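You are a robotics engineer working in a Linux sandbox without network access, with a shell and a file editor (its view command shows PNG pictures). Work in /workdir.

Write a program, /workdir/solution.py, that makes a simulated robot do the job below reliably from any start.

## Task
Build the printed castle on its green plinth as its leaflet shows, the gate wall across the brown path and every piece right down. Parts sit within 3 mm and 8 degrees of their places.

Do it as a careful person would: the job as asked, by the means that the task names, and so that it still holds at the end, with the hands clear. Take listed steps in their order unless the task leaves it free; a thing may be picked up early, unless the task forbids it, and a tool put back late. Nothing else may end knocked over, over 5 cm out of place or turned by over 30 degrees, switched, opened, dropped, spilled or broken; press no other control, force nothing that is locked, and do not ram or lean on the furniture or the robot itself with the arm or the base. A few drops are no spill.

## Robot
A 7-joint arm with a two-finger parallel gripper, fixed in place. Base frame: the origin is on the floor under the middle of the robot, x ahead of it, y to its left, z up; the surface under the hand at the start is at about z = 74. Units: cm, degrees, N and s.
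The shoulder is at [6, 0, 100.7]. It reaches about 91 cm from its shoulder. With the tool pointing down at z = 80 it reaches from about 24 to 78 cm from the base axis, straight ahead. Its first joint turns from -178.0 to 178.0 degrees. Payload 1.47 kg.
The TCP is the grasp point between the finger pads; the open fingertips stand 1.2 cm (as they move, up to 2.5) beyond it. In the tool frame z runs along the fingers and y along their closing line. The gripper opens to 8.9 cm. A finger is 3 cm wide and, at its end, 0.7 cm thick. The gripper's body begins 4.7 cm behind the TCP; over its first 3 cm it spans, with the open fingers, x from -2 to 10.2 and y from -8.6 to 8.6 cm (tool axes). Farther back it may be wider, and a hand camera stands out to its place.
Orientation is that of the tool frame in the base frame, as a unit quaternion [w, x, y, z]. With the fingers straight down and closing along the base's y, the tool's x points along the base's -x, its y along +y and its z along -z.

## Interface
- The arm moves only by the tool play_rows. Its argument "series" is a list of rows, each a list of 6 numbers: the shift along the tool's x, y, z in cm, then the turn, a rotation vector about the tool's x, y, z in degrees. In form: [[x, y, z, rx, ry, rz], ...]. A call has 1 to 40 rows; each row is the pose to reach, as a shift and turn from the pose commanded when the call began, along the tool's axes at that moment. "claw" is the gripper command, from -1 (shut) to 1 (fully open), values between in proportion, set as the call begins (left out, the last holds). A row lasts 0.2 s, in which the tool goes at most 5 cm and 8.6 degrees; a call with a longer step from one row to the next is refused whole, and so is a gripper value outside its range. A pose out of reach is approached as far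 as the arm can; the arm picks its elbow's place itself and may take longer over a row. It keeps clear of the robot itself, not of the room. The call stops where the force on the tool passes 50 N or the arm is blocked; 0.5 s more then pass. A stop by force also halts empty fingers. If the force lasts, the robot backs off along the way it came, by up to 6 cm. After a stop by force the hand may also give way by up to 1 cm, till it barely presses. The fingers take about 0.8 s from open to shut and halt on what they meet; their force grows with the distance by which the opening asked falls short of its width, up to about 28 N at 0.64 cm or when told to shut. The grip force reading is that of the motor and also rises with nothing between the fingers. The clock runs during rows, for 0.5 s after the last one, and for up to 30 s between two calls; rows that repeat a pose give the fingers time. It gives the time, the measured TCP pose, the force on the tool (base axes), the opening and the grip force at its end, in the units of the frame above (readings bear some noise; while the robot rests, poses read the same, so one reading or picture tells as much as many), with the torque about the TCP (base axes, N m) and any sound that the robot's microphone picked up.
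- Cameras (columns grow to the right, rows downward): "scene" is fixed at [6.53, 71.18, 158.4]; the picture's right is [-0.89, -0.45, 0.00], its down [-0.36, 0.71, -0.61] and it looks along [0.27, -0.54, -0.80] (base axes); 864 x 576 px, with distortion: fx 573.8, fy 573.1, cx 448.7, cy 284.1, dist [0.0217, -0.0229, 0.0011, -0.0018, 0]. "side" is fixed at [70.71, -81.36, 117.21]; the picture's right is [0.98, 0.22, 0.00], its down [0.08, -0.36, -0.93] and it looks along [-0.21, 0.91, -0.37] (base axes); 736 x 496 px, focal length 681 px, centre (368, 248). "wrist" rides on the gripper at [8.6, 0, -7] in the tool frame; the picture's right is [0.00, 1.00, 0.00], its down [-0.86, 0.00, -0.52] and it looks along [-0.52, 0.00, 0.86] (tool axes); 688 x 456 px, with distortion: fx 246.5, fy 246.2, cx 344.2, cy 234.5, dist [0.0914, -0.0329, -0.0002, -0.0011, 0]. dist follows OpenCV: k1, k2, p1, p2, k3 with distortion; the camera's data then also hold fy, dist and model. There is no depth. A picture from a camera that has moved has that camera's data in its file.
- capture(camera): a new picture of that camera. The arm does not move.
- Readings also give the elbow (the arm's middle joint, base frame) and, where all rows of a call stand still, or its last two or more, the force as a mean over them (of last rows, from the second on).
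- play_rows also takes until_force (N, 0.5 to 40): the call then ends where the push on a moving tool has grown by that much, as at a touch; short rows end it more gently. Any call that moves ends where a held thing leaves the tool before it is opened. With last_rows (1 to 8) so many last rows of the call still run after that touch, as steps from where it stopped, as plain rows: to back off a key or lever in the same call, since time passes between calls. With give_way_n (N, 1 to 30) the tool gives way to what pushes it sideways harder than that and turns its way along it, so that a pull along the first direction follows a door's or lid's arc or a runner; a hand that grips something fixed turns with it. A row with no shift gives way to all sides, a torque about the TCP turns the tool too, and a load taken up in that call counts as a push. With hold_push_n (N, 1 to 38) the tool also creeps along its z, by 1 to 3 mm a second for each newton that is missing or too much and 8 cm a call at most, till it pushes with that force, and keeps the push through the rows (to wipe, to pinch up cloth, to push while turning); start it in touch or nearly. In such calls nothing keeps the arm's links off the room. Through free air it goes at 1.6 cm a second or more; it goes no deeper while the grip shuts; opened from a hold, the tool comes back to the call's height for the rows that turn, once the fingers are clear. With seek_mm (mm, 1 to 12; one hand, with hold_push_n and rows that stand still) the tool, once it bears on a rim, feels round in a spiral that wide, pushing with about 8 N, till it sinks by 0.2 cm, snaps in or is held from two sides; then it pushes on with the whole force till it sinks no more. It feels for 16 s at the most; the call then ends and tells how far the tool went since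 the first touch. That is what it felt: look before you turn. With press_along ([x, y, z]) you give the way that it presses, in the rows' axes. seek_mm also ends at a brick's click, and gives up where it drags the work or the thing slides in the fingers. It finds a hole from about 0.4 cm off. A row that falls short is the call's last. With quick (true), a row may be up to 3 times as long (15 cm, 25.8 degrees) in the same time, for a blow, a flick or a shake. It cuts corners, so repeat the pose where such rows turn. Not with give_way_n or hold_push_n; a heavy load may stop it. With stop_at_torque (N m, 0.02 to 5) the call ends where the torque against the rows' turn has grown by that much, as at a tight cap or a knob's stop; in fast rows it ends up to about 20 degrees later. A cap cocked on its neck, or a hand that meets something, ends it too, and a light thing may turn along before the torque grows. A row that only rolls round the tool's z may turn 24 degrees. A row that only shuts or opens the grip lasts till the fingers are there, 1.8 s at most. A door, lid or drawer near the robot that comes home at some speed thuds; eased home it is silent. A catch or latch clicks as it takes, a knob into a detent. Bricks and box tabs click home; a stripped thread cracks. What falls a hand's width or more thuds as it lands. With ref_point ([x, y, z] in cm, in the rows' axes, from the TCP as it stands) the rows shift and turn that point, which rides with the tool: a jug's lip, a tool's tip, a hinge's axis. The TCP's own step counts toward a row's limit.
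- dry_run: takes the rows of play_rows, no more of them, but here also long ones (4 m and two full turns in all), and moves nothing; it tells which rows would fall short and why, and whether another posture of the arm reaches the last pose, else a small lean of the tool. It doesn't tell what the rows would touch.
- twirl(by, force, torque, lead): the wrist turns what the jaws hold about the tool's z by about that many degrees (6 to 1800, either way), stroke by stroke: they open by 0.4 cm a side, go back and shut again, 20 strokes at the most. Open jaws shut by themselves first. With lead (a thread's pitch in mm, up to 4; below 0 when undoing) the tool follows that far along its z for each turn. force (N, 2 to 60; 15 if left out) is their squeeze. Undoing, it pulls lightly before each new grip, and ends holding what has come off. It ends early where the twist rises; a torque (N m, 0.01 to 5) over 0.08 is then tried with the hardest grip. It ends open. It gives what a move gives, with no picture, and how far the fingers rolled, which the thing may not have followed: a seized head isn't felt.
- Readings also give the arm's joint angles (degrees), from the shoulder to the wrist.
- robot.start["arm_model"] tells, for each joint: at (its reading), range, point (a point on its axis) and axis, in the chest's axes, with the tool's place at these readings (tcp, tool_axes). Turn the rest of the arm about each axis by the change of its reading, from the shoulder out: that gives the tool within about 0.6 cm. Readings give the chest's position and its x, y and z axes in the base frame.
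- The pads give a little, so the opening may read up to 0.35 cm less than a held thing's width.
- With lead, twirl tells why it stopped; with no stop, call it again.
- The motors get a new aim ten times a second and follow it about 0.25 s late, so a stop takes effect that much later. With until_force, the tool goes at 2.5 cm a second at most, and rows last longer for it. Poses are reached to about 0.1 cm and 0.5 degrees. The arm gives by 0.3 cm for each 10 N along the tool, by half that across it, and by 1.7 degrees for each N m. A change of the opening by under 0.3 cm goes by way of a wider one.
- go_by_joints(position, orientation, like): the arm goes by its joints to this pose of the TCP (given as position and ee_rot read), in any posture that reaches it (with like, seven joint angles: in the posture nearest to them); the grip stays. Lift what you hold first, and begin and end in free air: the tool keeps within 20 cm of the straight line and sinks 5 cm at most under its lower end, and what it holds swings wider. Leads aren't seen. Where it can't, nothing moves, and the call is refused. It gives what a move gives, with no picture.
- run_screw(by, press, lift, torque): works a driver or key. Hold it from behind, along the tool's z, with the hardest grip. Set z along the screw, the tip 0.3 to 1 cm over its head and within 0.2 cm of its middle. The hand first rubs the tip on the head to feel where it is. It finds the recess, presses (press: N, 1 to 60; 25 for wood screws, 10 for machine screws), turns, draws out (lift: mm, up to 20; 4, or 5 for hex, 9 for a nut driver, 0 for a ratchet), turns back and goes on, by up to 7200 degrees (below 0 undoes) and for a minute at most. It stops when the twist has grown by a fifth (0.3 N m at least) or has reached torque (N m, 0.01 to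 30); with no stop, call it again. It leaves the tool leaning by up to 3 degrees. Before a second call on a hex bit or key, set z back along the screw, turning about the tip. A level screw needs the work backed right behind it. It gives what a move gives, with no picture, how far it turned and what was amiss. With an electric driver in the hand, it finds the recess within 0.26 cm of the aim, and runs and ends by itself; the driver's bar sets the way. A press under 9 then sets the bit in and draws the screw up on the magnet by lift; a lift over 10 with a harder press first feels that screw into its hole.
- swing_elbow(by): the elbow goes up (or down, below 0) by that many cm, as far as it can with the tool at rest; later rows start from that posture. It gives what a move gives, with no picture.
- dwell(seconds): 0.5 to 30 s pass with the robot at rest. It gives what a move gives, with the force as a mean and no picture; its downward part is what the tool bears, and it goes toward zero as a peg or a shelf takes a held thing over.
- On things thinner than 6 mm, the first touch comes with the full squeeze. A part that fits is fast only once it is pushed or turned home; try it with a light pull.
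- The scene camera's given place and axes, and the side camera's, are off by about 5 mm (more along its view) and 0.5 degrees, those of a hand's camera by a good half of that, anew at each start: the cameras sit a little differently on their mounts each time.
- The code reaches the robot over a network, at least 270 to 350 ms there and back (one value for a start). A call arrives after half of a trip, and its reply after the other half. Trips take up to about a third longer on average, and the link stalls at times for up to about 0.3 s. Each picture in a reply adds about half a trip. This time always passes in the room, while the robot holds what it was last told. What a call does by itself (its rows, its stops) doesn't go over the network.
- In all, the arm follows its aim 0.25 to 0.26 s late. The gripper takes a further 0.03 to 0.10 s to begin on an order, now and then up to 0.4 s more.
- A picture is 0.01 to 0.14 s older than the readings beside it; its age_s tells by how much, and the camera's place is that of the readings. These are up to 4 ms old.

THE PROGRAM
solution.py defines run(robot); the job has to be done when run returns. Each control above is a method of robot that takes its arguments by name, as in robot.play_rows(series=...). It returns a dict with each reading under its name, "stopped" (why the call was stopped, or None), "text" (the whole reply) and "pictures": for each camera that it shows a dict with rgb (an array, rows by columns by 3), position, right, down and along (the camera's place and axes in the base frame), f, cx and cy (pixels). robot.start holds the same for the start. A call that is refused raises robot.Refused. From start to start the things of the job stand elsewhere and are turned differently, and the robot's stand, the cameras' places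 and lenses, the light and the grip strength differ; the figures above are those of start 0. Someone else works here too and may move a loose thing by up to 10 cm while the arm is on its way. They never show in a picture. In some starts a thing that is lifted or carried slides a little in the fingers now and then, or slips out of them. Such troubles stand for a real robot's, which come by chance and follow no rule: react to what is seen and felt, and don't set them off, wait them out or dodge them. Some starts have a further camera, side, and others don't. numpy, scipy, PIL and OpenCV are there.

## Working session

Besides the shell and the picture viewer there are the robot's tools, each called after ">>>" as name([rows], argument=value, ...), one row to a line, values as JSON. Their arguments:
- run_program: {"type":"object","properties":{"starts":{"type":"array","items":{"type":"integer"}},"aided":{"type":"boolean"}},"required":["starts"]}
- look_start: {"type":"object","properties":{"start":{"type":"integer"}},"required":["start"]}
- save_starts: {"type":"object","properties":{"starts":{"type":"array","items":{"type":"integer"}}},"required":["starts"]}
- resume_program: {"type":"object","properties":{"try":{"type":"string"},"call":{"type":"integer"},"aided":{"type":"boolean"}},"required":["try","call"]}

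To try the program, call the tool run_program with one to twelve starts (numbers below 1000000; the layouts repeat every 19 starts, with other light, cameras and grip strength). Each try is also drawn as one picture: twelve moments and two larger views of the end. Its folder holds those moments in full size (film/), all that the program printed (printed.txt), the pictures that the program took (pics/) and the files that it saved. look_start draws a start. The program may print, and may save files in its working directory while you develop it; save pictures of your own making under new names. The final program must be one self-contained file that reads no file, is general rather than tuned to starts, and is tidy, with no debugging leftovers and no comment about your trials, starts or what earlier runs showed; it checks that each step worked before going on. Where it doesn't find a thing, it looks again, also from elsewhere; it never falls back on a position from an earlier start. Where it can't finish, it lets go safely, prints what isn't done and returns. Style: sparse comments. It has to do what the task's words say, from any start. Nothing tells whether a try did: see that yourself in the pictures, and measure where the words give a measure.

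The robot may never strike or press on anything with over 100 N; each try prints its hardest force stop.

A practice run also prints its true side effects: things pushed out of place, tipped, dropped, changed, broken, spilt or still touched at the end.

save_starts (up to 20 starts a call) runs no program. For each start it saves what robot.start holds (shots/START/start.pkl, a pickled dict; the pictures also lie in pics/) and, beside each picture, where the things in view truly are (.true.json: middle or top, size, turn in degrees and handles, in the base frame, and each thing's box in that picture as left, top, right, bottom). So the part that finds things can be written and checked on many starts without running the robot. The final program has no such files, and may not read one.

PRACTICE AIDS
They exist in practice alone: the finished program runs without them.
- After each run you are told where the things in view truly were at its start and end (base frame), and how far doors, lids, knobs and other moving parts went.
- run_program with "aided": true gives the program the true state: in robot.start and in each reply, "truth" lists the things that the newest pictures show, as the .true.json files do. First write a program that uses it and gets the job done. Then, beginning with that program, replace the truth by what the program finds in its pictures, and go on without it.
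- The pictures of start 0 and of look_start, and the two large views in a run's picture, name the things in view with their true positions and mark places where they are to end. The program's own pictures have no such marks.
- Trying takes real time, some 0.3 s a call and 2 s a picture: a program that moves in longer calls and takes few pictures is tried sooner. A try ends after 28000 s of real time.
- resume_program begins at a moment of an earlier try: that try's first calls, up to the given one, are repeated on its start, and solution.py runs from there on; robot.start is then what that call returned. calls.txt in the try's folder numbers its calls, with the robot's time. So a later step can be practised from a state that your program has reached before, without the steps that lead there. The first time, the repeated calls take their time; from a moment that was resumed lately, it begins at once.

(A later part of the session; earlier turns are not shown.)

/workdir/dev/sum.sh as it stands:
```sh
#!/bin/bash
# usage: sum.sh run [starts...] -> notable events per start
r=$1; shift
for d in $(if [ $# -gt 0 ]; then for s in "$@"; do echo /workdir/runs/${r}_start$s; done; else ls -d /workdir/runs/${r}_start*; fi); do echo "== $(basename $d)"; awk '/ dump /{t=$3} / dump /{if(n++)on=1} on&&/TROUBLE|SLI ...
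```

>>> run_program(starts=[441,412,443,444,445,446,447,448,449,450,451,452])

```text
start 441: the program ran to its end; ended at 1203 s after 605 calls; force stops 0; side effects: none; picture: runs/038_start441/film.png
truly, at the start (base frame, cm): castle plinth middle [59.8, 25.8, 75.3], turned -45.0 degrees; round tower middle [46.5, 37.6, 77.9], turned -18.0 degrees; tower battlement middle [36.9, 29.6, 75.2], turned -72.0 degrees; pointed turret middle [41.1, 21.2, 77.0], turned 158.0 degrees; round tower middle [29.6, 35.8, 77.9], turned 160.0 degrees; tower battlement middle [67.8, 43.2, 75.2], turned 112.0 degrees; pointed turret middle [34.8, 53.2, 77.0], turned 158.0 degrees; round tower middle [53.2, 64.2, 77.9], turned 150.0 degrees; tower battlement middle [41.0, 44.0, 75.2], turned -55.0 degrees; pointed turret middle [24.7, 42.0, 77.0], turned -95.0 degrees; round tower middle [57.0, 46.1, 77.9], turned 168.0 degrees; tower battlement middle [51.4, 53.7, 75.2], turned -142.0 degrees; pointed turret middle [24.3, 57.0, 77.0], turned -40.0 degrees; plain wall middle [70.2, 6.5, 76.6], turned 135.0 degrees; plain wall middle [73.5, 11.0, 76.6], turned -50.0 degrees; plain wall middle [88.9, 17.7, 76.6], turned -59.0 degrees
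truly, at the end (base frame, cm): castle plinth middle [59.8, 25.8, 75.3], turned -45.0 degrees; round tower middle [70.4, 25.8, 79.5], turned 45.0 degrees; tower battlement middle [70.4, 25.8, 83.8], turned -90.0 degrees; pointed turret middle [70.5, 25.8, 87.1], turned -133.0 degrees; round tower middle [49.2, 25.8, 79.5], turned -135.0 degrees; tower battlement middle [59.8, 15.2, 83.8], turned 45.0 degrees; pointed turret middle [59.8, 36.5, 87.1], turned 135.0 degrees; round tower middle [59.8, 15.2, 79.5], turned 135.0 degrees; tower battlement middle [59.8, 36.4, 83.8], turned -90.0 degrees; pointed turret middle [49.2, 25.8, 87.1], turned -135.0 degrees; round tower middle [59.8, 36.4, 79.5], turned -135.0 degrees; tower battlement middle [49.2, 25.8, 83.8], turned -45.0 degrees; pointed turret middle [59.8, 15.2, 87.1], turned -135.0 degrees; plain wall middle [54.5, 31.1, 78.2], turned -135.0 degrees; plain wall middle [65.1, 31.1, 78.2], turned -45.0 degrees; plain wall middle [65.0, 20.5, 78.2], turned 45.0 degrees
The tower has slipped out of the fingers.
The wall has slipped out of the fingers.
The battlement has slipped out of the fingers.
Setback: the turret wasn't where it had been.
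The castle stands.

start 412: the program ran to its end; ended at 891 s after 470 calls; force stops 0; side effects: none; picture: runs/038_start412/film.png
truly, at the start (base frame, cm): castle plinth middle [40.3, 35.3, 75.3], turned -42.0 degrees; round tower middle [32.8, 12.4, 77.9], turned -144.0 degrees; tower battlement middle [23.6, 27.9, 75.2], turned 18.0 degrees; pointed turret middle [10.0, 66.0, 77.0], turned 178.0 degrees; round tower middle [27.6, 46.9, 77.9], turned -112.0 degrees; tower battlement middle [36.5, 57.3, 75.2], turned -87.0 degrees; pointed turret middle [19.6, 36.3, 77.0], turned 67.0 degrees; round tower middle [31.3, 70.1, 77.9], turned -57.0 degrees; tower battlement middle [17.4, 55.3, 75.2], turned -66.0 degrees; pointed turret middle [9.6, 40.9, 77.0], turned -40.0 degrees; round tower middle [24.4, 72.7, 77.9], turned -124.0 degrees; tower battlement middle [4.8, 46.2, 75.2], turned -110.0 degrees; pointed turret middle [27.9, 62.5, 77.0], turned -49.0 degrees; plain wall middle [45.9, 13.8, 76.6], turned -45.0 degrees; plain wall middle [53.5, 22.7, 76.6], turned 73.0 degrees; plain wall middle [64.6, 23.2, 76.6], turned 63.0 degrees
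truly, at the end (base frame, cm): castle plinth middle [40.3, 35.3, 75.3], turned -42.0 degrees; round tower middle [39.7, 45.9, 79.5], turned -132.0 degrees; tower battlement middle [50.9, 36.0, 83.8], turned 49.0 degrees; pointed turret middle [40.9, 24.8, 87.1], turned 138.0 degrees; round tower middle [50.9, 36.0, 79.5], turned -42.0 degrees; tower battlement middle [39.7, 46.0, 83.8], turned -132.0 degrees; pointed turret middle [50.9, 36.0, 87.1], turned 48.0 degrees; round tower middle [29.7, 34.7, 79.5], turned -41.0 degrees; tower battlement middle [29.8, 34.7, 83.8], turned -87.0 degrees; pointed turret middle [29.8, 34.8, 87.1], turned -42.0 degrees; round tower middle [40.9, 24.7, 79.5], turned -132.0 degrees; tower battlement middle [40.9, 24.8, 83.8], turned -175.0 degrees; pointed turret middle [39.8, 46.0, 87.1], turned -40.0 degrees; plain wall middle [34.7, 40.4, 78.2], turned 48.0 degrees; plain wall middle [45.3, 40.9, 78.2], turned -41.0 degrees; plain wall middle [45.9, 30.5, 78.2], turned 49.0 degrees
Setback: the tower wasn't where it had been.
The storey has slipped out of the fingers.
The castle stands.

start 443: the program ran to its end; ended at 831 s after 455 calls; force stops 0; side effects: none; picture: runs/038_start443/film.png
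truly, at the start (base frame, cm): castle plinth middle [55.5, 11.0, 75.3], turned -90.0 degrees; round tower middle [74.0, 38.0, 77.9], turned -73.0 degrees; tower battlement middle [64.8, 36.7, 75.2], turned -98.0 degrees; pointed turret middle [68.4, 26.8, 77.0], turned 72.0 degrees; round tower middle [38.0, 15.2, 77.9], turned -141.0 degrees; tower battlement middle [45.4, 52.4, 75.2], turned 79.0 degrees; pointed turret middle [70.6, 47.4, 77.0], turned 75.0 degrees; round tower middle [39.8, 39.3, 77.9], turned -61.0 degrees; tower battlement middle [53.8, 38.4, 75.2], turned 161.0 degrees; pointed turret middle [38.4, 22.7, 77.0], turned -37.0 degrees; round tower middle [56.0, 27.9, 77.9], turned -163.0 degrees; tower battlement middle [70.5, 8.4, 75.2], turned -91.0 degrees; pointed turret middle [54.7, 47.0, 77.0], turned 129.0 degrees; plain wall middle [38.8, -0.3, 76.6], turned -107.0 degrees; plain wall middle [54.0, -16.2, 76.6], turned -47.0 degrees; plain wall middle [61.5, -12.6, 76.6], turned -83.0 degrees
truly, at the end (base frame, cm): castle plinth middle [55.5, 11.0, 75.3], turned -90.0 degrees; round tower middle [48.0, 3.6, 79.5], turned -90.0 degrees; tower battlement middle [48.1, 18.5, 83.8], turned -135.0 degrees; pointed turret middle [63.1, 18.5, 87.1], turned 90.0 degrees; round tower middle [63.0, 18.6, 79.5], turned 180.0 degrees; tower battlement middle [48.1, 3.6, 83.8], turned 45.0 degrees; pointed turret middle [48.1, 3.6, 87.1], turned 90.0 degrees; round tower middle [48.0, 18.6, 79.5], turned -90.0 degrees; tower battlement middle [63.1, 18.5, 83.8], turned 135.0 degrees; pointed turret middle [63.1, 3.6, 87.1], turned -90.0 degrees; round tower middle [63.0, 3.6, 79.5], turned -180.0 degrees; tower battlement middle [63.1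, 3.6, 83.8], turned -90.0 degrees; pointed turret middle [48.1, 18.5, 87.1], turned 90.0 degrees; plain wall middle [63.1, 11.1, 78.2], turned -90.0 degrees; plain wall middle [55.6, 18.6, 78.2], turned 0.0 degrees; plain wall middle [55.6, 3.6, 78.2], turned 0.0 degrees
The castle stands.

start 444: the program ran to its end; ended at 959 s after 514 calls; force stops 0; side effects: none; picture: runs/038_start444/film.png
truly, at the start (base frame, cm): castle plinth middle [56.2, 29.3, 75.3], turned -45.0 degrees; round tower middle [37.3, 53.9, 77.9], turned 33.0 degrees; tower battlement middle [29.6, 37.4, 75.2], turned 53.0 degrees; pointed turret middle [34.6, 43.7, 77.0], turned -2.0 degrees; round tower middle [17.9, 50.2, 77.9], turned -171.0 degrees; tower battlement middle [28.4, 66.6, 75.2], turned -95.0 degrees; pointed turret middle [38.8, 24.1, 77.0], turned 112.0 degrees; round tower middle [48.9, 49.0, 77.9], turned 28.0 degrees; tower battlement middle [41.8, 38.3, 75.2], turned -92.0 degrees; pointed turret middle [26.3, 54.1, 77.0], turned 8.0 degrees; round tower middle [39.9, 75.0, 77.9], turned 42.0 degrees; tower battlement middle [54.9, 62.5, 75.2], turned -152.0 degrees; pointed turret middle [41.6, 59.9, 77.0], turned 2.0 degrees; plain wall middle [64.9, 10.4, 76.6], turned -40.0 degrees; plain wall middle [69.4, 11.4, 76.6], turned -41.0 degrees; plain wall middle [77.8, 25.6, 76.6], turned 174.0 degrees
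truly, at the end (base frame, cm): castle plinth middle [56.2, 29.3, 75.3], turned -45.0 degrees; round tower middle [56.3, 40.0, 79.5], turned 46.0 degrees; tower battlement middle [56.3, 40.0, 83.8], turned 45.0 degrees; pointed turret middle [66.9, 29.4, 87.1], turned -44.0 degrees; round tower middle [45.6, 29.4, 79.5], turned -135.0 degrees; tower battlement middle [45.7, 29.4, 83.8], turned -135.0 degrees; pointed turret middle [56.3, 40.0, 87.1], turned 47.0 degrees; round tower middle [66.9, 29.4, 79.5], turned 45.0 degrees; tower battlement middle [66.9, 29.4, 83.8], turned 179.0 degrees; pointed turret middle [56.3, 18.8, 87.1], turned -46.0 degrees; round tower middle [56.2, 18.8, 79.5], turned 45.0 degrees; tower battlement middle [56.2, 18.8, 83.8], turned -180.0 degrees; pointed turret middle [45.7, 29.4, 87.1], turned -45.0 degrees; plain wall middle [51.0, 34.6, 78.2], turned 45.0 degrees; plain wall middle [61.6, 24.1, 78.2], turned 45.0 degrees; plain wall middle [61.6, 34.6, 78.2], turned 135.0 degrees
Setback: the tower can't be lined up with its seat.
The wall has slipped out of the fingers.
The wall has slipped out of the fingers.
The castle stands.

start 445: the program ran to its end; ended at 847 s after 435 calls; force stops 0; side effects: none; picture: runs/038_start445/film.png
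truly, at the start (base frame, cm): castle plinth middle [41.1, 34.5, 75.3], turned -39.0 degrees; round tower middle [16.5, 38.2, 77.9], turned 118.0 degrees; tower battlement middle [11.8, 44.3, 75.2], turned -45.0 degrees; pointed turret middle [1.5, 47.3, 77.0], turned 161.0 degrees; round tower middle [34.4, 71.8, 77.9], turned -103.0 degrees; tower battlement middle [9.2, 52.4, 75.2], turned 150.0 degrees; pointed turret middle [6.6, 62.3, 77.0], turned -69.0 degrees; round tower middle [17.9, 68.8, 77.9], turned -124.0 degrees; tower battlement middle [24.2, 43.6, 75.2], turned -32.0 degrees; pointed turret middle [29.4, 23.4, 77.0], turned -86.0 degrees; round tower middle [31.6, 50.4, 77.9], turned 69.0 degrees; tower battlement middle [26.8, 56.1, 75.2], turned -51.0 degrees; pointed turret middle [17.6, 59.5, 77.0], turned -158.0 degrees; plain wall middle [56.9, 20.9, 76.6], turned -37.0 degrees; plain wall middle [61.2, 5.6, 76.6], turned -121.0 degrees; plain wall middle [61.4, 25.4, 76.6], turned 155.0 degrees
truly, at the end (base frame, cm): castle plinth middle [41.1, 34.5, 75.3], turned -39.0 degrees; round tower middle [40.0, 45.1, 79.5], turned 141.0 degrees; tower battlement middle [30.6, 33.4, 83.8], turned -84.0 degrees; pointed turret middle [30.6, 33.5, 87.1], turned 141.0 degrees; round tower middle [42.2, 24.0, 79.5], turned -129.0 degrees; tower battlement middle [42.3, 24.0, 83.8], turned 96.0 degrees; pointed turret middle [42.3, 24.0, 87.1], turned -129.0 degrees; round tower middle [30.6, 33.4, 79.5], turned -129.0 degrees; tower battlement middle [51.7, 35.7, 83.8], turned -84.0 degrees; pointed turret middle [51.7, 35.7, 87.1], turned -129.0 degrees; round tower middle [51.6, 35.7, 79.5], turned 51.0 degrees; tower battlement middle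 [40.0, 45.1, 83.8], turned -84.0 degrees; pointed turret middle [40.0, 45.1, 87.1], turned 140.0 degrees; plain wall middle [45.8, 40.3, 78.2], turned -39.0 degrees; plain wall middle [46.9, 29.9, 78.2], turned -129.0 degrees; plain wall middle [35.3, 39.3, 78.2], turned -129.0 degrees
Setback: the storey wasn't where it had been.
The castle stands.

start 446: the program ran to its end; ended at 853 s after 450 calls; force stops 0; side effects: none; picture: runs/038_start446/film.png
truly, at the start (base frame, cm): castle plinth middle [49.1, 29.3, 75.3], turned -45.0 degrees; round tower middle [25.4, 31.4, 77.9], turned 86.0 degrees; tower battlement middle [4.8, 51.9, 75.2], turned 99.0 degrees; pointed turret middle [32.0, 25.8, 77.0], turned -168.0 degrees; round tower middle [40.5, 55.1, 77.9], turned -103.0 degrees; tower battlement middle [28.0, 62.4, 75.2], turned -145.0 degrees; pointed turret middle [48.0, 65.0, 77.0], turned -85.0 degrees; round tower middle [15.4, 42.1, 77.9], turned -2.0 degrees; tower battlement middle [35.5, 48.3, 75.2], turned -38.0 degrees; pointed turret middle [19.0, 49.8, 77.0], turned -56.0 degrees; round tower middle [60.0, 44.3, 77.9], turned 176.0 degrees; tower battlement middle [27.6, 42.2, 75.2], turned 58.0 degrees; pointed turret middle [35.3, 37.8, 77.0], turned -66.0 degrees; plain wall middle [57.4, 0.7, 76.6], turned -111.0 degrees; plain wall middle [61.0, 13.0, 76.6], turned -69.0 degrees; plain wall middle [71.5, 22.2, 76.6], turned -100.0 degrees
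truly, at the end (base frame, cm): castle plinth middle [49.1, 29.3, 75.3], turned -45.0 degrees; round tower middle [49.2, 40.0, 79.5], turned 135.0 degrees; tower battlement middle [49.2, 18.8, 83.8], turned 45.0 degrees; pointed turret middle [49.3, 40.0, 87.1], turned 44.0 degrees; round tower middle [38.6, 29.3, 79.5], turned -45.0 degrees; tower battlement middle [38.6, 29.4, 83.8], turned -180.0 degrees; pointed turret middle [49.2, 18.8, 87.1], turned -136.0 degrees; round tower middle [49.2, 18.8, 79.5], turned 45.0 degrees; tower battlement middle [59.8, 29.4, 83.8], turned -90.0 degrees; pointed turret middle [38.6, 29.4, 87.1], turned -46.0 degrees; round tower middle [59.8, 29.4, 79.5], turned -135.0 degrees; tower battlement middle [49.2, 40.0, 83.8], turned 0.0 degrees; pointed turret middle [59.8, 29.4, 87.1], turned -135.0 degrees; plain wall middle [54.5, 24.2, 78.2], turned -135.0 degrees; plain wall middle [54.4, 34.7, 78.2], turned -45.0 degrees; plain wall middle [43.9, 34.7, 78.2], turned -135.0 degrees
Setback: the tower wasn't where it had been.
The castle stands.

start 447: the program ran to its end; ended at 964 s after 510 calls; force stops 0; side effects: none; picture: runs/038_start447/film.png
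truly, at the start (base frame, cm): castle plinth middle [49.1, 29.3, 75.3], turned -45.0 degrees; round tower middle [35.5, 21.1, 77.9], turned 178.0 degrees; tower battlement middle [35.2, 56.1, 75.2], turned 20.0 degrees; pointed turret middle [48.7, 55.7, 77.0], turned -79.0 degrees; round tower middle [21.2, 36.7, 77.9], turned -94.0 degrees; tower battlement middle [28.9, 32.2, 75.2], turned 179.0 degrees; pointed turret middle [15.2, 41.3, 77.0], turned 166.0 degrees; round tower middle [64.2, 39.5, 77.9], turned -64.0 degrees; tower battlement middle [26.1, 62.2, 75.2], turned -47.0 degrees; pointed turret middle [55.3, 48.3, 77.0], turned -139.0 degrees; round tower middle [29.2, 46.7, 77.9], turned 4.0 degrees; tower battlement middle [46.3, 70.2, 75.2], turned -55.0 degrees; pointed turret middle [22.4, 56.0, 77.0], turned 122.0 degrees; plain wall middle [60.2, 10.5, 76.6], turned -34.0 degrees; plain wall middle [65.9, 15.1, 76.6], turned -20.0 degrees; plain wall middle [71.2, 20.2, 76.6], turned -55.0 degrees
truly, at the end (base frame, cm): castle plinth middle [49.1, 29.3, 75.3], turned -45.0 degrees; round tower middle [59.8, 29.4, 79.5], turned -135.0 degrees; tower battlement middle [49.2, 40.0, 83.8], turned 0.0 degrees; pointed turret middle [49.3, 40.0, 87.1], turned -135.0 degrees; round tower middle [38.6, 29.3, 79.5], turned -45.0 degrees; tower battlement middle [59.8, 29.4, 83.8], turned -180.0 degrees; pointed turret middle [38.7, 29.4, 87.1], turned 135.0 degrees; round tower middle [49.2, 40.0, 79.5], turned -45.0 degrees; tower battlement middle [38.6, 29.4, 83.8], turned -90.0 degrees; pointed turret middle [59.9, 29.4, 87.1], turned -133.0 degrees; round tower middle [49.2, 18.8, 79.5], turned 45.0 degrees; tower battlement middle [49.2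, 18.8, 83.8], turned -90.0 degrees; pointed turret middle [49.3, 18.8, 87.1], turned 45.0 degrees; plain wall middle [54.6, 34.6, 78.2], turned -45.0 degrees; plain wall middle [44.0, 34.7, 78.2], turned 45.0 degrees; plain wall middle [54.6, 24.1, 78.2], turned 45.0 degrees
Setback: the tower wasn't where it had been.
The wall has slipped out of the fingers.
The keep has slipped out of the fingers.
The castle stands.

start 448: the program ran to its end; ended at 845 s after 449 calls; force stops 0; side effects: none; picture: runs/038_start448/film.png
truly, at the start (base frame, cm): castle plinth middle [50.2, 30.8, 75.3], turned -41.0 degrees; round tower middle [28.7, 32.4, 77.9], turned -164.0 degrees; tower battlement middle [46.3, 11.6, 75.2], turned 125.0 degrees; pointed turret middle [21.0, 44.6, 77.0], turned -27.0 degrees; round tower middle [33.9, 23.1, 77.9], turned -152.0 degrees; tower battlement middle [45.3, 54.5, 75.2], turned 39.0 degrees; pointed turret middle [34.7, 53.3, 77.0], turned -54.0 degrees; round tower middle [10.9, 40.8, 77.9], turned -49.0 degrees; tower battlement middle [25.4, 67.5, 75.2], turned -173.0 degrees; pointed turret middle [6.0, 48.7, 77.0], turned 93.0 degrees; round tower middle [31.6, 41.7, 77.9], turned -64.0 degrees; tower battlement middle [22.3, 36.5, 75.2], turned -135.0 degrees; pointed turret middle [27.5, 47.5, 77.0], turned 122.0 degrees; plain wall middle [57.5, 11.2, 76.6], turned -38.0 degrees; plain wall middle [66.6, 13.4, 76.6], turned -71.0 degrees; plain wall middle [69.6, 25.0, 76.6], turned -1.0 degrees
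truly, at the end (base frame, cm): castle plinth middle [50.2, 30.8, 75.3], turned -41.0 degrees; round tower middle [49.6, 41.4, 79.5], turned -131.0 degrees; tower battlement middle [60.9, 31.5, 83.8], turned 138.0 degrees; pointed turret middle [39.8, 30.1, 87.1], turned -41.0 degrees; round tower middle [60.8, 31.4, 79.5], turned -131.0 degrees; tower battlement middle [49.6, 41.4, 83.8], turned 49.0 degrees; pointed turret middle [60.9, 31.5, 87.1], turned -42.0 degrees; round tower middle [50.9, 20.2, 79.5], turned -42.0 degrees; tower battlement middle [51.0, 20.2, 83.8], turned 139.0 degrees; pointed turret middle [50.9, 20.2, 87.1], turned 48.0 degrees; round tower middle [39.7, 30.1, 79.5], turned -41.0 degrees; tower battlement middle [39.7, 30.1, 83.8], turned -176.0 degrees; pointed turret middle [49.7, 41.4, 87.1], turned 139.0 degrees; plain wall middle [44.7, 35.8, 78.2], turned 49.0 degrees; plain wall middle [56.0, 25.8, 78.2], turned 49.0 degrees; plain wall middle [55.2, 36.4, 78.2], turned -41.0 degrees
The castle stands.

start 449: the program ran to its end; ended at 1049 s after 545 calls; force stops 0; side effects: none; picture: runs/038_start449/film.png
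truly, at the start (base frame, cm): castle plinth middle [56.0, 22.8, 75.3], turned -45.0 degrees; round tower middle [36.3, 48.2, 77.9], turned 0.0 degrees; tower battlement middle [46.3, 8.3, 75.2], turned -128.0 degrees; pointed turret middle [21.6, 51.4, 77.0], turned -108.0 degrees; round tower middle [49.5, 57.6, 77.9], turned 72.0 degrees; tower battlement middle [33.4, 35.5, 75.2], turned -94.0 degrees; pointed turret middle [20.2, 40.9, 77.0], turned -19.0 degrees; round tower middle [40.9, 15.9, 77.9], turned 175.0 degrees; tower battlement middle [29.5, 43.5, 75.2], turned 42.0 degrees; pointed turret middle [37.4, 25.5, 77.0], turned 108.0 degrees; round tower middle [44.4, 38.3, 77.9], turned 62.0 degrees; tower battlement middle [39.4, 61.9, 75.2], turned -180.0 degrees; pointed turret middle [69.4, 33.5, 77.0], turned 58.0 degrees; plain wall middle [65.9, -2.0, 76.6], turned -21.0 degrees; plain wall middle [70.8, 8.0, 76.6], turned -59.0 degrees; plain wall middle [78.1, 15.2, 76.6], turned -42.0 degrees
truly, at the end (base frame, cm): castle plinth middle [56.0, 22.8, 75.3], turned -45.0 degrees; round tower middle [45.5, 22.9, 79.5], turned 45.0 degrees; tower battlement middle [66.7, 22.7, 83.8], turned 179.0 degrees; pointed turret middle [56.1, 12.3, 87.1], turned -46.0 degrees; round tower middle [56.0, 12.2, 79.5], turned 134.0 degrees; tower battlement middle [56.2, 33.4, 83.8], turned -135.0 degrees; pointed turret middle [45.6, 22.9, 87.1], turned -45.0 degrees; round tower middle [66.7, 22.7, 79.5], turned -135.0 degrees; tower battlement middle [45.5, 22.9, 83.8], turned -1.0 degrees; pointed turret middle [66.8, 22.8, 87.1], turned 45.0 degrees; round tower middle [56.1, 33.4, 79.5], turned 135.0 degrees; tower battlement middle [56.1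, 12.2, 83.8], turned 135.0 degrees; pointed turret middle [56.2, 33.4, 87.1], turned 44.0 degrees; plain wall middle [50.9, 28.2, 78.2], turned 44.0 degrees; plain wall middle [61.5, 28.0, 78.2], turned -45.0 degrees; plain wall middle [61.4, 17.5, 78.2], turned 45.0 degrees
The turret has slipped out of the fingers.
The turret has slipped out of the fingers.
The turret has slipped out of the fingers.
The castle stands.

start 450: the program ran to its end; ended at 1224 s after 643 calls; force stops 1, the hardest at 50 N; side effects: none; picture: runs/038_start450/film.png
truly, at the start (base frame, cm): castle plinth middle [40.3, 35.3, 75.3], turned -42.0 degrees; round tower middle [32.8, 12.4, 77.9], turned -144.0 degrees; tower battlement middle [23.6, 27.9, 75.2], turned 18.0 degrees; pointed turret middle [10.0, 66.0, 77.0], turned 178.0 degrees; round tower middle [27.6, 46.9, 77.9], turned -112.0 degrees; tower battlement middle [36.5, 57.3, 75.2], turned -87.0 degrees; pointed turret middle [19.6, 36.3, 77.0], turned 67.0 degrees; round tower middle [31.3, 70.1, 77.9], turned -57.0 degrees; tower battlement middle [17.4, 55.3, 75.2], turned -66.0 degrees; pointed turret middle [9.6, 40.9, 77.0], turned -40.0 degrees; round tower middle [24.4, 72.7, 77.9], turned -124.0 degrees; tower battlement middle [4.8, 46.2, 75.2], turned -110.0 degrees; pointed turret middle [27.9, 62.5, 77.0], turned -49.0 degrees; plain wall middle [45.9, 13.8, 76.6], turned -45.0 degrees; plain wall middle [53.5, 22.7, 76.6], turned 73.0 degrees; plain wall middle [64.6, 23.2, 76.6], turned 63.0 degrees
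truly, at the end (base frame, cm): castle plinth middle [40.3, 35.3, 75.3], turned -42.0 degrees; round tower middle [39.7, 45.9, 79.5], turned -42.0 degrees; tower battlement middle [50.9, 36.0, 83.8], turned 48.0 degrees; pointed turret middle [40.9, 24.9, 87.1], turned 137.0 degrees; round tower middle [50.9, 36.0, 79.5], turned -132.0 degrees; tower battlement middle [39.7, 46.0, 83.8], turned -131.0 degrees; pointed turret middle [50.9, 36.0, 87.1], turned 47.0 degrees; round tower middle [29.7, 34.7, 79.5], turned -131.0 degrees; tower battlement middle [29.7, 34.7, 83.8], turned -86.0 degrees; pointed turret middle [29.8, 34.8, 87.1], turned -42.0 degrees; round tower middle [40.9, 24.8, 79.5], turned -132.0 degrees; tower battlement middle [40.9, 24.8, 83.8], turned -177.0 degrees; pointed turret middle [39.7, 46.0, 87.1], turned -42.0 degrees; plain wall middle [34.7, 40.4, 78.2], turned 48.0 degrees; plain wall middle [45.3, 40.9, 78.2], turned -42.0 degrees; plain wall middle [45.9, 30.5, 78.2], turned 48.0 degrees
Setback: the tower wasn't where it had been.
The tower has slipped out of the fingers.
The storey has slipped out of the fingers.
The storey has slipped out of the fingers.
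The roof has slipped out of the fingers.
The roof has slipped out of the fingers.
The castle stands.

start 451: the program ran to its end; ended at 829 s after 443 calls; force stops 0; side effects: none; picture: runs/038_start451/film.png
truly, at the start (base frame, cm): castle plinth middle [42.8, 28.5, 75.3], turned 135.0 degrees; round tower middle [23.8, 33.3, 77.9], turned 24.0 degrees; tower battlement middle [14.7, 46.3, 75.2], turned -144.0 degrees; pointed turret middle [26.7, 46.4, 77.0], turned 33.0 degrees; round tower middle [35.1, 43.4, 77.9], turned 7.0 degrees; tower battlement middle [13.8, 64.2, 75.2], turned -75.0 degrees; pointed turret middle [25.7, 68.2, 77.0], turned 86.0 degrees; round tower middle [45.9, 47.7, 77.9], turned 166.0 degrees; tower battlement middle [32.0, 54.8, 75.2], turned -61.0 degrees; pointed turret middle [20.8, 56.1, 77.0], turned -91.0 degrees; round tower middle [44.9, 56.7, 77.9], turned -42.0 degrees; tower battlement middle [37.6, 62.2, 75.2], turned 43.0 degrees; pointed turret middle [63.1, 38.3, 77.0], turned -119.0 degrees; plain wall middle [55.7, 8.8, 76.6], turned -34.0 degrees; plain wall middle [59.2, 17.9, 76.6], turned -171.0 degrees; plain wall middle [75.8, 19.8, 76.6], turned 32.0 degrees
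truly, at the end (base frame, cm): castle plinth middle [42.8, 28.5, 75.3], turned 135.0 degrees; round tower middle [53.4, 28.6, 79.5], turned 45.0 degrees; tower battlement middle [42.9, 17.9, 83.8], turned -180.0 degrees; pointed turret middle [42.9, 18.0, 87.1], turned -45.0 degrees; round tower middle [32.2, 28.4, 79.5], turned 45.0 degrees; tower battlement middle [42.8, 39.1, 83.8], turned -90.0 degrees; pointed turret middle [42.8, 39.2, 87.1], turned 44.0 degrees; round tower middle [42.9, 17.9, 79.5], turned -135.0 degrees; tower battlement middle [32.3, 28.5, 83.8], turned -90.0 degrees; pointed turret middle [53.5, 28.6, 87.1], turned -135.0 degrees; round tower middle [42.8, 39.1, 79.5], turned 45.0 degrees; tower battlement middle [53.4, 28.6, 83.8], turned 0.0 degrees; pointed turret middle [32.3, 28.5, 87.1], turned -45.0 degrees; plain wall middle [48.2, 23.3, 78.2], turned 45.0 degrees; plain wall middle [37.6, 23.2, 78.2], turned 135.0 degrees; plain wall middle [37.6, 33.8, 78.2], turned 46.0 degrees
The castle stands.

start 452: the program ran to its end; ended at 786 s after 434 calls; force stops 0; side effects: none; picture: runs/038_start452/film.png
truly, at the start (base frame, cm): castle plinth middle [54.9, 22.9, 75.3], turned -46.0 degrees; round tower middle [30.8, 21.3, 77.9], turned -90.0 degrees; tower battlement middle [22.5, 40.2, 75.2], turned 68.0 degrees; pointed turret middle [38.1, 52.6, 77.0], turned -109.0 degrees; round tower middle [44.4, 33.7, 77.9], turned 130.0 degrees; tower battlement middle [50.8, 41.5, 75.2], turned -21.0 degrees; pointed turret middle [33.6, 33.9, 77.0], turned 86.0 degrees; round tower middle [22.1, 28.9, 77.9], turned 119.0 degrees; tower battlement middle [53.0, 57.2, 75.2], turned -98.0 degrees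; pointed turret middle [17.8, 51.2, 77.0], turned -29.0 degrees; round tower middle [38.4, 13.6, 77.9], turned -98.0 degrees; tower battlement middle [43.9, 47.5, 75.2], turned -22.0 degrees; pointed turret middle [41.4, 58.9, 77.0], turned 27.0 degrees; plain wall middle [62.5, -0.8, 76.6], turned -46.0 degrees; plain wall middle [73.0, 11.3, 76.6], turned 142.0 degrees; plain wall middle [65.8, 4.2, 76.6], turned 155.0 degrees
truly, at the end (base frame, cm): castle plinth middle [54.9, 22.9, 75.3], turned -46.0 degrees; round tower middle [44.3, 23.0, 79.5], turned -136.0 degrees; tower battlement middle [44.4, 23.0, 83.8], turned 44.0 degrees; pointed turret middle [55.1, 33.6, 87.1], turned -136.0 degrees; round tower middle [65.5, 22.8, 79.5], turned 134.0 degrees; tower battlement middle [65.6, 22.8, 83.8], turned -91.0 degrees; pointed turret middle [65.6, 22.7, 87.1], turned 44.0 degrees; round tower middle [54.8, 12.3, 79.5], turned 133.0 degrees; tower battlement middle [54.8, 12.3, 83.8], turned -91.0 degrees; pointed turret middle [54.9, 12.3, 87.1], turned -136.0 degrees; round tower middle [55.1, 33.5, 79.5], turned -46.0 degrees; tower battlement middle [55.1, 33.5, 83.8], turned -91.0 degrees; pointed turret middle [44.4, 23.1, 87.1], turned 43.0 degrees; plain wall middle [60.2, 17.6, 78.2], turned 44.0 degrees; plain wall middle [60.3, 28.1, 78.2], turned 134.0 degrees; plain wall middle [49.8, 28.3, 78.2], turned -136.0 degrees
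The castle stands.
```

```bash
cd /workdir; dev/sum.sh 038 450 444 449 441 447 | cut -c1-170 | head -100; grep -n "stop=" runs/038_start450/trace.txt | grep -i "force\|50 N" | grep -v "until_force" | grep -v "stop=None" | cut -c1-420
```

```text
== 038_start450
0155 !the tower wasn't where it had been
0161 found tower <40.2 7.9 74.0 yaw -15.1 tilt 0.0> 0.0
0161 found turret <19.4 36.3 74.0 yaw -111.1 tilt 0.0> 0.0
0256 !slip tower <40.9 24.6 79.7 yaw -41.7 tilt 0.1>
0283 found tower <40.8 24.7 75.6 yaw -41.5 tilt 0.0> 0.0
0721 move storey <80.5 26.6 74.0 yaw 63.5 tilt 0.0> 0 1.2 [63.4 30.0] [40.0 30.0] <53.6 16.1 74.0 yaw 40.0 tilt 0.0>
0750 !slip storey <53.7 16.3 90.7 yaw 39.9 tilt 0.5>
0767 found storey <58.8 21.9 76.3 yaw 38.5 tilt 90.0> 0.0
0793 move storey <58.8 21.9 76.3 yaw 38.5 tilt 90.0> 0 2.2 [38.4 -26.0] [100.0 48.0] <53.0 16.1 74.6 yaw 100.0 tilt 16.0>
0859 !slip storey <52.8 16.9 91.2 yaw 101.3 tilt 0.4>
0878 found storey <44.4 22.0 76.3 yaw -6.9 tilt 90.0> 0.0
0930 move storey <44.4 22.0 76.3 yaw -6.9 tilt 90.0> 0 2.1 [-6.8 -42.0] [80.0 40.0] <52.8 16.4 74.3 yaw 80.0 tilt 8.0>
0995 held storey [0.4 0.7 0.5] [-0.0, 0.0, -0.6] [0.0, 0.0, -0.0] SLID
1031 !slip roof <62.4 2.5 84.2 yaw 36.3 tilt 0.5>
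1051 found roof <63.5 1.7 74.0 yaw 44.7 tilt 0.0> 0.0
1071 !slip roof <63.5 2.5 84.3 yaw 45.7 tilt 0.0>
1092 found roof <62.5 2.3 74.0 yaw -4.9 tilt 0.0> 0.0
== 038_start444
0173 held tower [0.2 0.3 0.2] [0.0, -0.0, -1.2] [-0.0, -0.0, -0.1] SLID
0173 !the tower can't be lined up with its seat
0196 held tower [0.2 0.3 0.4] [-0.2, -0.2, -1.6] [0.2, -0.0, 2.1] SLID
0280 move tower <39.8 74.9 74.0 yaw 42.9 tilt 0.0> 0 1.2 [42.8 30.0] [0.0 30.0] <50.1 51.1 74.0 yaw 0.0 tilt 0.0>
0335 !slip wall <77.9 25.7 88.1 yaw 173.8 tilt 0.3>
0352 found wall <78.6 25.3 74.0 yaw 174.3 tilt 0.0> 0.0
0357 !slip wall <78.4 25.4 88.7 yaw 174.4 tilt 0.3>
0374 found wall <77.9 24.8 74.0 yaw 175.1 tilt 0.0> 0.0
0379 stuck wall [0 0]
0379 held wall [0.3 0.7 0.6] [0.0, -0.0, -0.4] [0.0, 0.0, -0.0] SLID
0517 move keep <90.7 8.3 74.0 yaw 6.3 tilt 0.0> 0 1.6 [6.3 40.0] [20.0 40.0] <80.9 7.0 74.0 yaw 20.0 tilt 0.0>
0573 held battlement [0.3 0.6 0.5] [0.0, 0.0, 0.6] [-0.0, 0.0, -0.6] SLID
0824 held storey [0.2 0.7 0.6] [0.0, -0.0, -0.5] [0.0, -0.0, 0.0] SLID
== 038_start449
0202 held tower [0.5 0.7 0.6] [0.0, -0.0, -0.3] [0.0, -0.0, -0.0] SLID
0364 move keep <86.0 5.5 74.0 yaw 47.8 tilt 0.0> 0 1.6 [47.7 40.0] [-20.0 40.0] <73.2 4.9 74.0 yaw -20.0 tilt 0.0>
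0507 held battlement [0.4 0.4 0.5] [0.1, 0.0, 0.3] [-0.0, 0.6, 1.8] SLID
0575 !slip turret <67.4 34.0 93.4 yaw -22.1 tilt 5.2>
0596 found turret <69.7 34.0 74.0 yaw -34.9 tilt 0.0> 0.0
0688 !slip turret <21.5 51.2 84.2 yaw 73.4 tilt 0.3>
0705 found turret <22.0 60.8 75.8 yaw 159.2 tilt 90.0> 0.0
0726 move turret <22.0 60.8 75.8 yaw 159.2 tilt 90.0> 0 2.0 [159.2 -34.0] [-20.0 48.0] <34.3 42.1 74.2 yaw -20.0 tilt 8.0>
0726 !slip turret <34.2 42.2 75.9 yaw -19.8 tilt 8.2>
0753 found turret <27.1 45.2 74.0 yaw -55.9 tilt 0.0> 0.0
0809 move storey <87.9 -9.4 74.0 yaw 7.7 tilt 0.0> 0 1.2 [7.6 30.0] [80.0 30.0] <38.2 39.9 74.0 yaw 80.0 tilt 0.0>
0874 move roof <85.7 18.7 74.0 yaw 77.6 tilt 0.0> 0 1.2 [-12.4 30.0] [30.0 30.0] <38.2 39.9 74.0 yaw 120.0 tilt 0.0>
0937 move flag <59.8 6.2 74.0 yaw 53.3 tilt 0.0> 0 1.2 [233.2 -30.0] [180.0 -30.0] <40.3 36.4 74.0 yaw 0.0 tilt 0.0>
== 038_start441
0117 move battlement <67.8 43.2 74.0 yaw 19.9 tilt 0.0> 0 0.4 [31.1 10.0] [11.2 10.0] <34.7 65.1 74.0 yaw 0.0 tilt 0.0>
0152 !slip tower <56.9 33.9 84.1 yaw 60.5 tilt 0.2>
0170 found tower <55.8 39.2 76.2 yaw 120.8 tilt 90.0> 0.0
0191 move tower <55.8 39.2 76.2 yaw 120.8 tilt 90.0> 1 9.0 [120.7 6.0] [20.0 6.0] <44.3 36.4 76.2 yaw 20.0 tilt 90.0>
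0253 move tower <44.3 36.4 76.2 yaw 20.0 tilt 90.0> 0 2.3 [20.0 -34.0] [140.0 56.0] <48.0 37.8 74.0 yaw 113.2 tilt 0.0>
0427 held wall [0.4 0.7 0.6] [0.0, -0.0, -0.3] [0.0, 0.0, -0.0] SLID
0459 !slip wall <70.1 6.5 85.2 yaw 134.4 tilt 0.3>
0474 found wall <70.4 6.6 74.0 yaw 133.9 tilt 0.0> -0.2
0534 move wall <89.0 17.7 74.0 yaw 121.0 tilt 0.0> 0 6.5 [-29.0 40.9] [40.0 40.0] <72.5 9.1 74.0 yaw -140.0 tilt 0.0>
0534 held wall [0.4 0.5 0.6] [0.1, 0.0, -0.1] [0.2, -0.3, 0.2] SLID
0727 !slip battlement <52.4 40.5 87.5 yaw 21.3 tilt 0.5>
0745 found battlement <43.3 54.9 76.3 yaw 84.7 tilt 180.0> 0.0
0767 move battlement <43.3 54.9 76.3 yaw 84.7 tilt 180.0> 0 7.5 [84.6 62.0] [0.0 -42.0] <42.8 42.7 76.4 yaw 180.0 tilt 76.0>
0802 found battlement <44.4 43.2 74.0 yaw -56.2 tilt 0.0> 0.0
0933 !the turret wasn't where it had been
0943 found turret <44.1 54.4 74.0 yaw -21.1 tilt 0.0> 0.0
0967 held turret [0.3 0.4 0.6] [0.0, -0.0, -0.8] [-0.5, -2.0, 0.0] SLID
1133 held flag [0.3 0.5 0.3] [0.0, 0.0, -0.8] [0.0, -0.0, -0.0] SLID
== 038_start447
0175 !the tower wasn't where it had been
0181 found tower <21.7 47.0 74.0 yaw 5.7 tilt 0.0> 0.0
0298 !slip wall <65.6 15.2 85.8 yaw 160.0 tilt 0.3>
0315 found wall <65.2 14.9 74.0 yaw 160.0 tilt 0.0> -0.1
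0439 move keep <85.7 18.6 74.0 yaw 53.4 tilt 0.0> 0 1.6 [53.3 40.0] [0.0 40.0] <71.1 18.9 74.0 yaw 0.0 tilt 0.0>
0467 !slip keep <60.3 25.9 86.0 yaw 22.6 tilt 0.5>
0484 found keep <72.0 28.2 74.0 yaw 101.5 tilt 0.0> 0.0
0625 move battlement <46.3 70.1 74.0 yaw 35.0 tilt 0.0> 0 1.2 [46.2 30.0] [31.2 30.0] <34.0 44.1 74.0 yaw 20.0 tilt 0.0>
0715 held turret [0.3 0.5 0.4] [-0.0, 0.0, -0.7] [0.0, 0.0, 0.0] SLID
0715 held turret [0.5 0.5 0.6] [0.0, 0.0, 0.1] [0.7, 1.9, 0.0] SLID
0812 held storey [0.3 0.6 0.6] [-0.0, 0.0, -0.4] [-0.0, 0.0, 0.0] SLID
0812 stuck storey [0 0]
0861 held roof [0.5 0.5 0.5] [0.1, 0.1, 0.1] [-0.1, 0.2, -1.2] SLID
333: 405 play 5 [40.65, 24.6, 82.56] [0.14, -0.06, 2.78] {'give_way_n': 1} t=283.4 F=[-0.8, 0.6, 4.0] op=2.07 g=4 q=[46, -3, -11, 145, 4, 29, -17] stop=stopped in row 5: the force on the tool passed its limit at 50 N (the readings are from after the stop); the commanded pose is now the measured one ['stops so far: 1, the hardest at 50 N', 'stopped in row 5: the force on the tool passed its limit at 50 N (the readings
823: 982 play 26 [40.22, 35.41, 95.84] [13.52, -19.07, -1.89] {} t=767.3 F=[-0.5, 0.9, 0.3] op=0.00 g=22 q=[10, 8, 9, 112, -1, 60, -20] stop=stopped in row 11: the held thing left the tool; the commanded pose is now the measured one ['stops so far: 1, the hardest at 50 N', 'stopped in row 11: the held thing left the tool; the commanded pose is now the measured one']
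936:1094 play 26 [40.27, 35.55, 95.78] [12.69, -18.62, -1.33] {} t=878.1 F=[-0.6, 0.4, 0.8] op=0.00 g=23 q=[1, 7, 20, 112, -2, 61, 11] stop=stopped in row 12: the held thing left the tool; the commanded pose is now the measured one ['stops so far: 1, the hardest at 50 N', 'stopped in row 12: the held thing left the tool; the commanded pose is now the measured one']
1145:1256 play 40 [40.34, 35.48, 94.89] [22.25, -32.87, -8.41] {} t=1051.0 F=[-0.8, 1.2, 1.1] op=0.00 g=14 q=[-5, 25, 9, 102, -4, 54, -31] stop=stopped in row 16: the held thing left the tool; the commanded pose is now the measured one ['stops so far: 1, the hardest at 50 N', 'stopped in row 16: the held thing left the tool; the commanded pose is now the measured one']
1189:1286 play 35 [40.29, 35.4, 94.97] [23.32, -32.8, -8.32] {} t=1092.9 F=[0.0, 2.3, 0.1] op=0.01 g=15 q=[-11, 27, 16, 99, -9, 55, -37] stop=stopped in row 9: the held thing left the tool; the commanded pose is now the measured one ['stops so far: 1, the hardest at 50 N', 'stopped in row 9: the held thing left the tool; the commanded pose is now the measured one']
```

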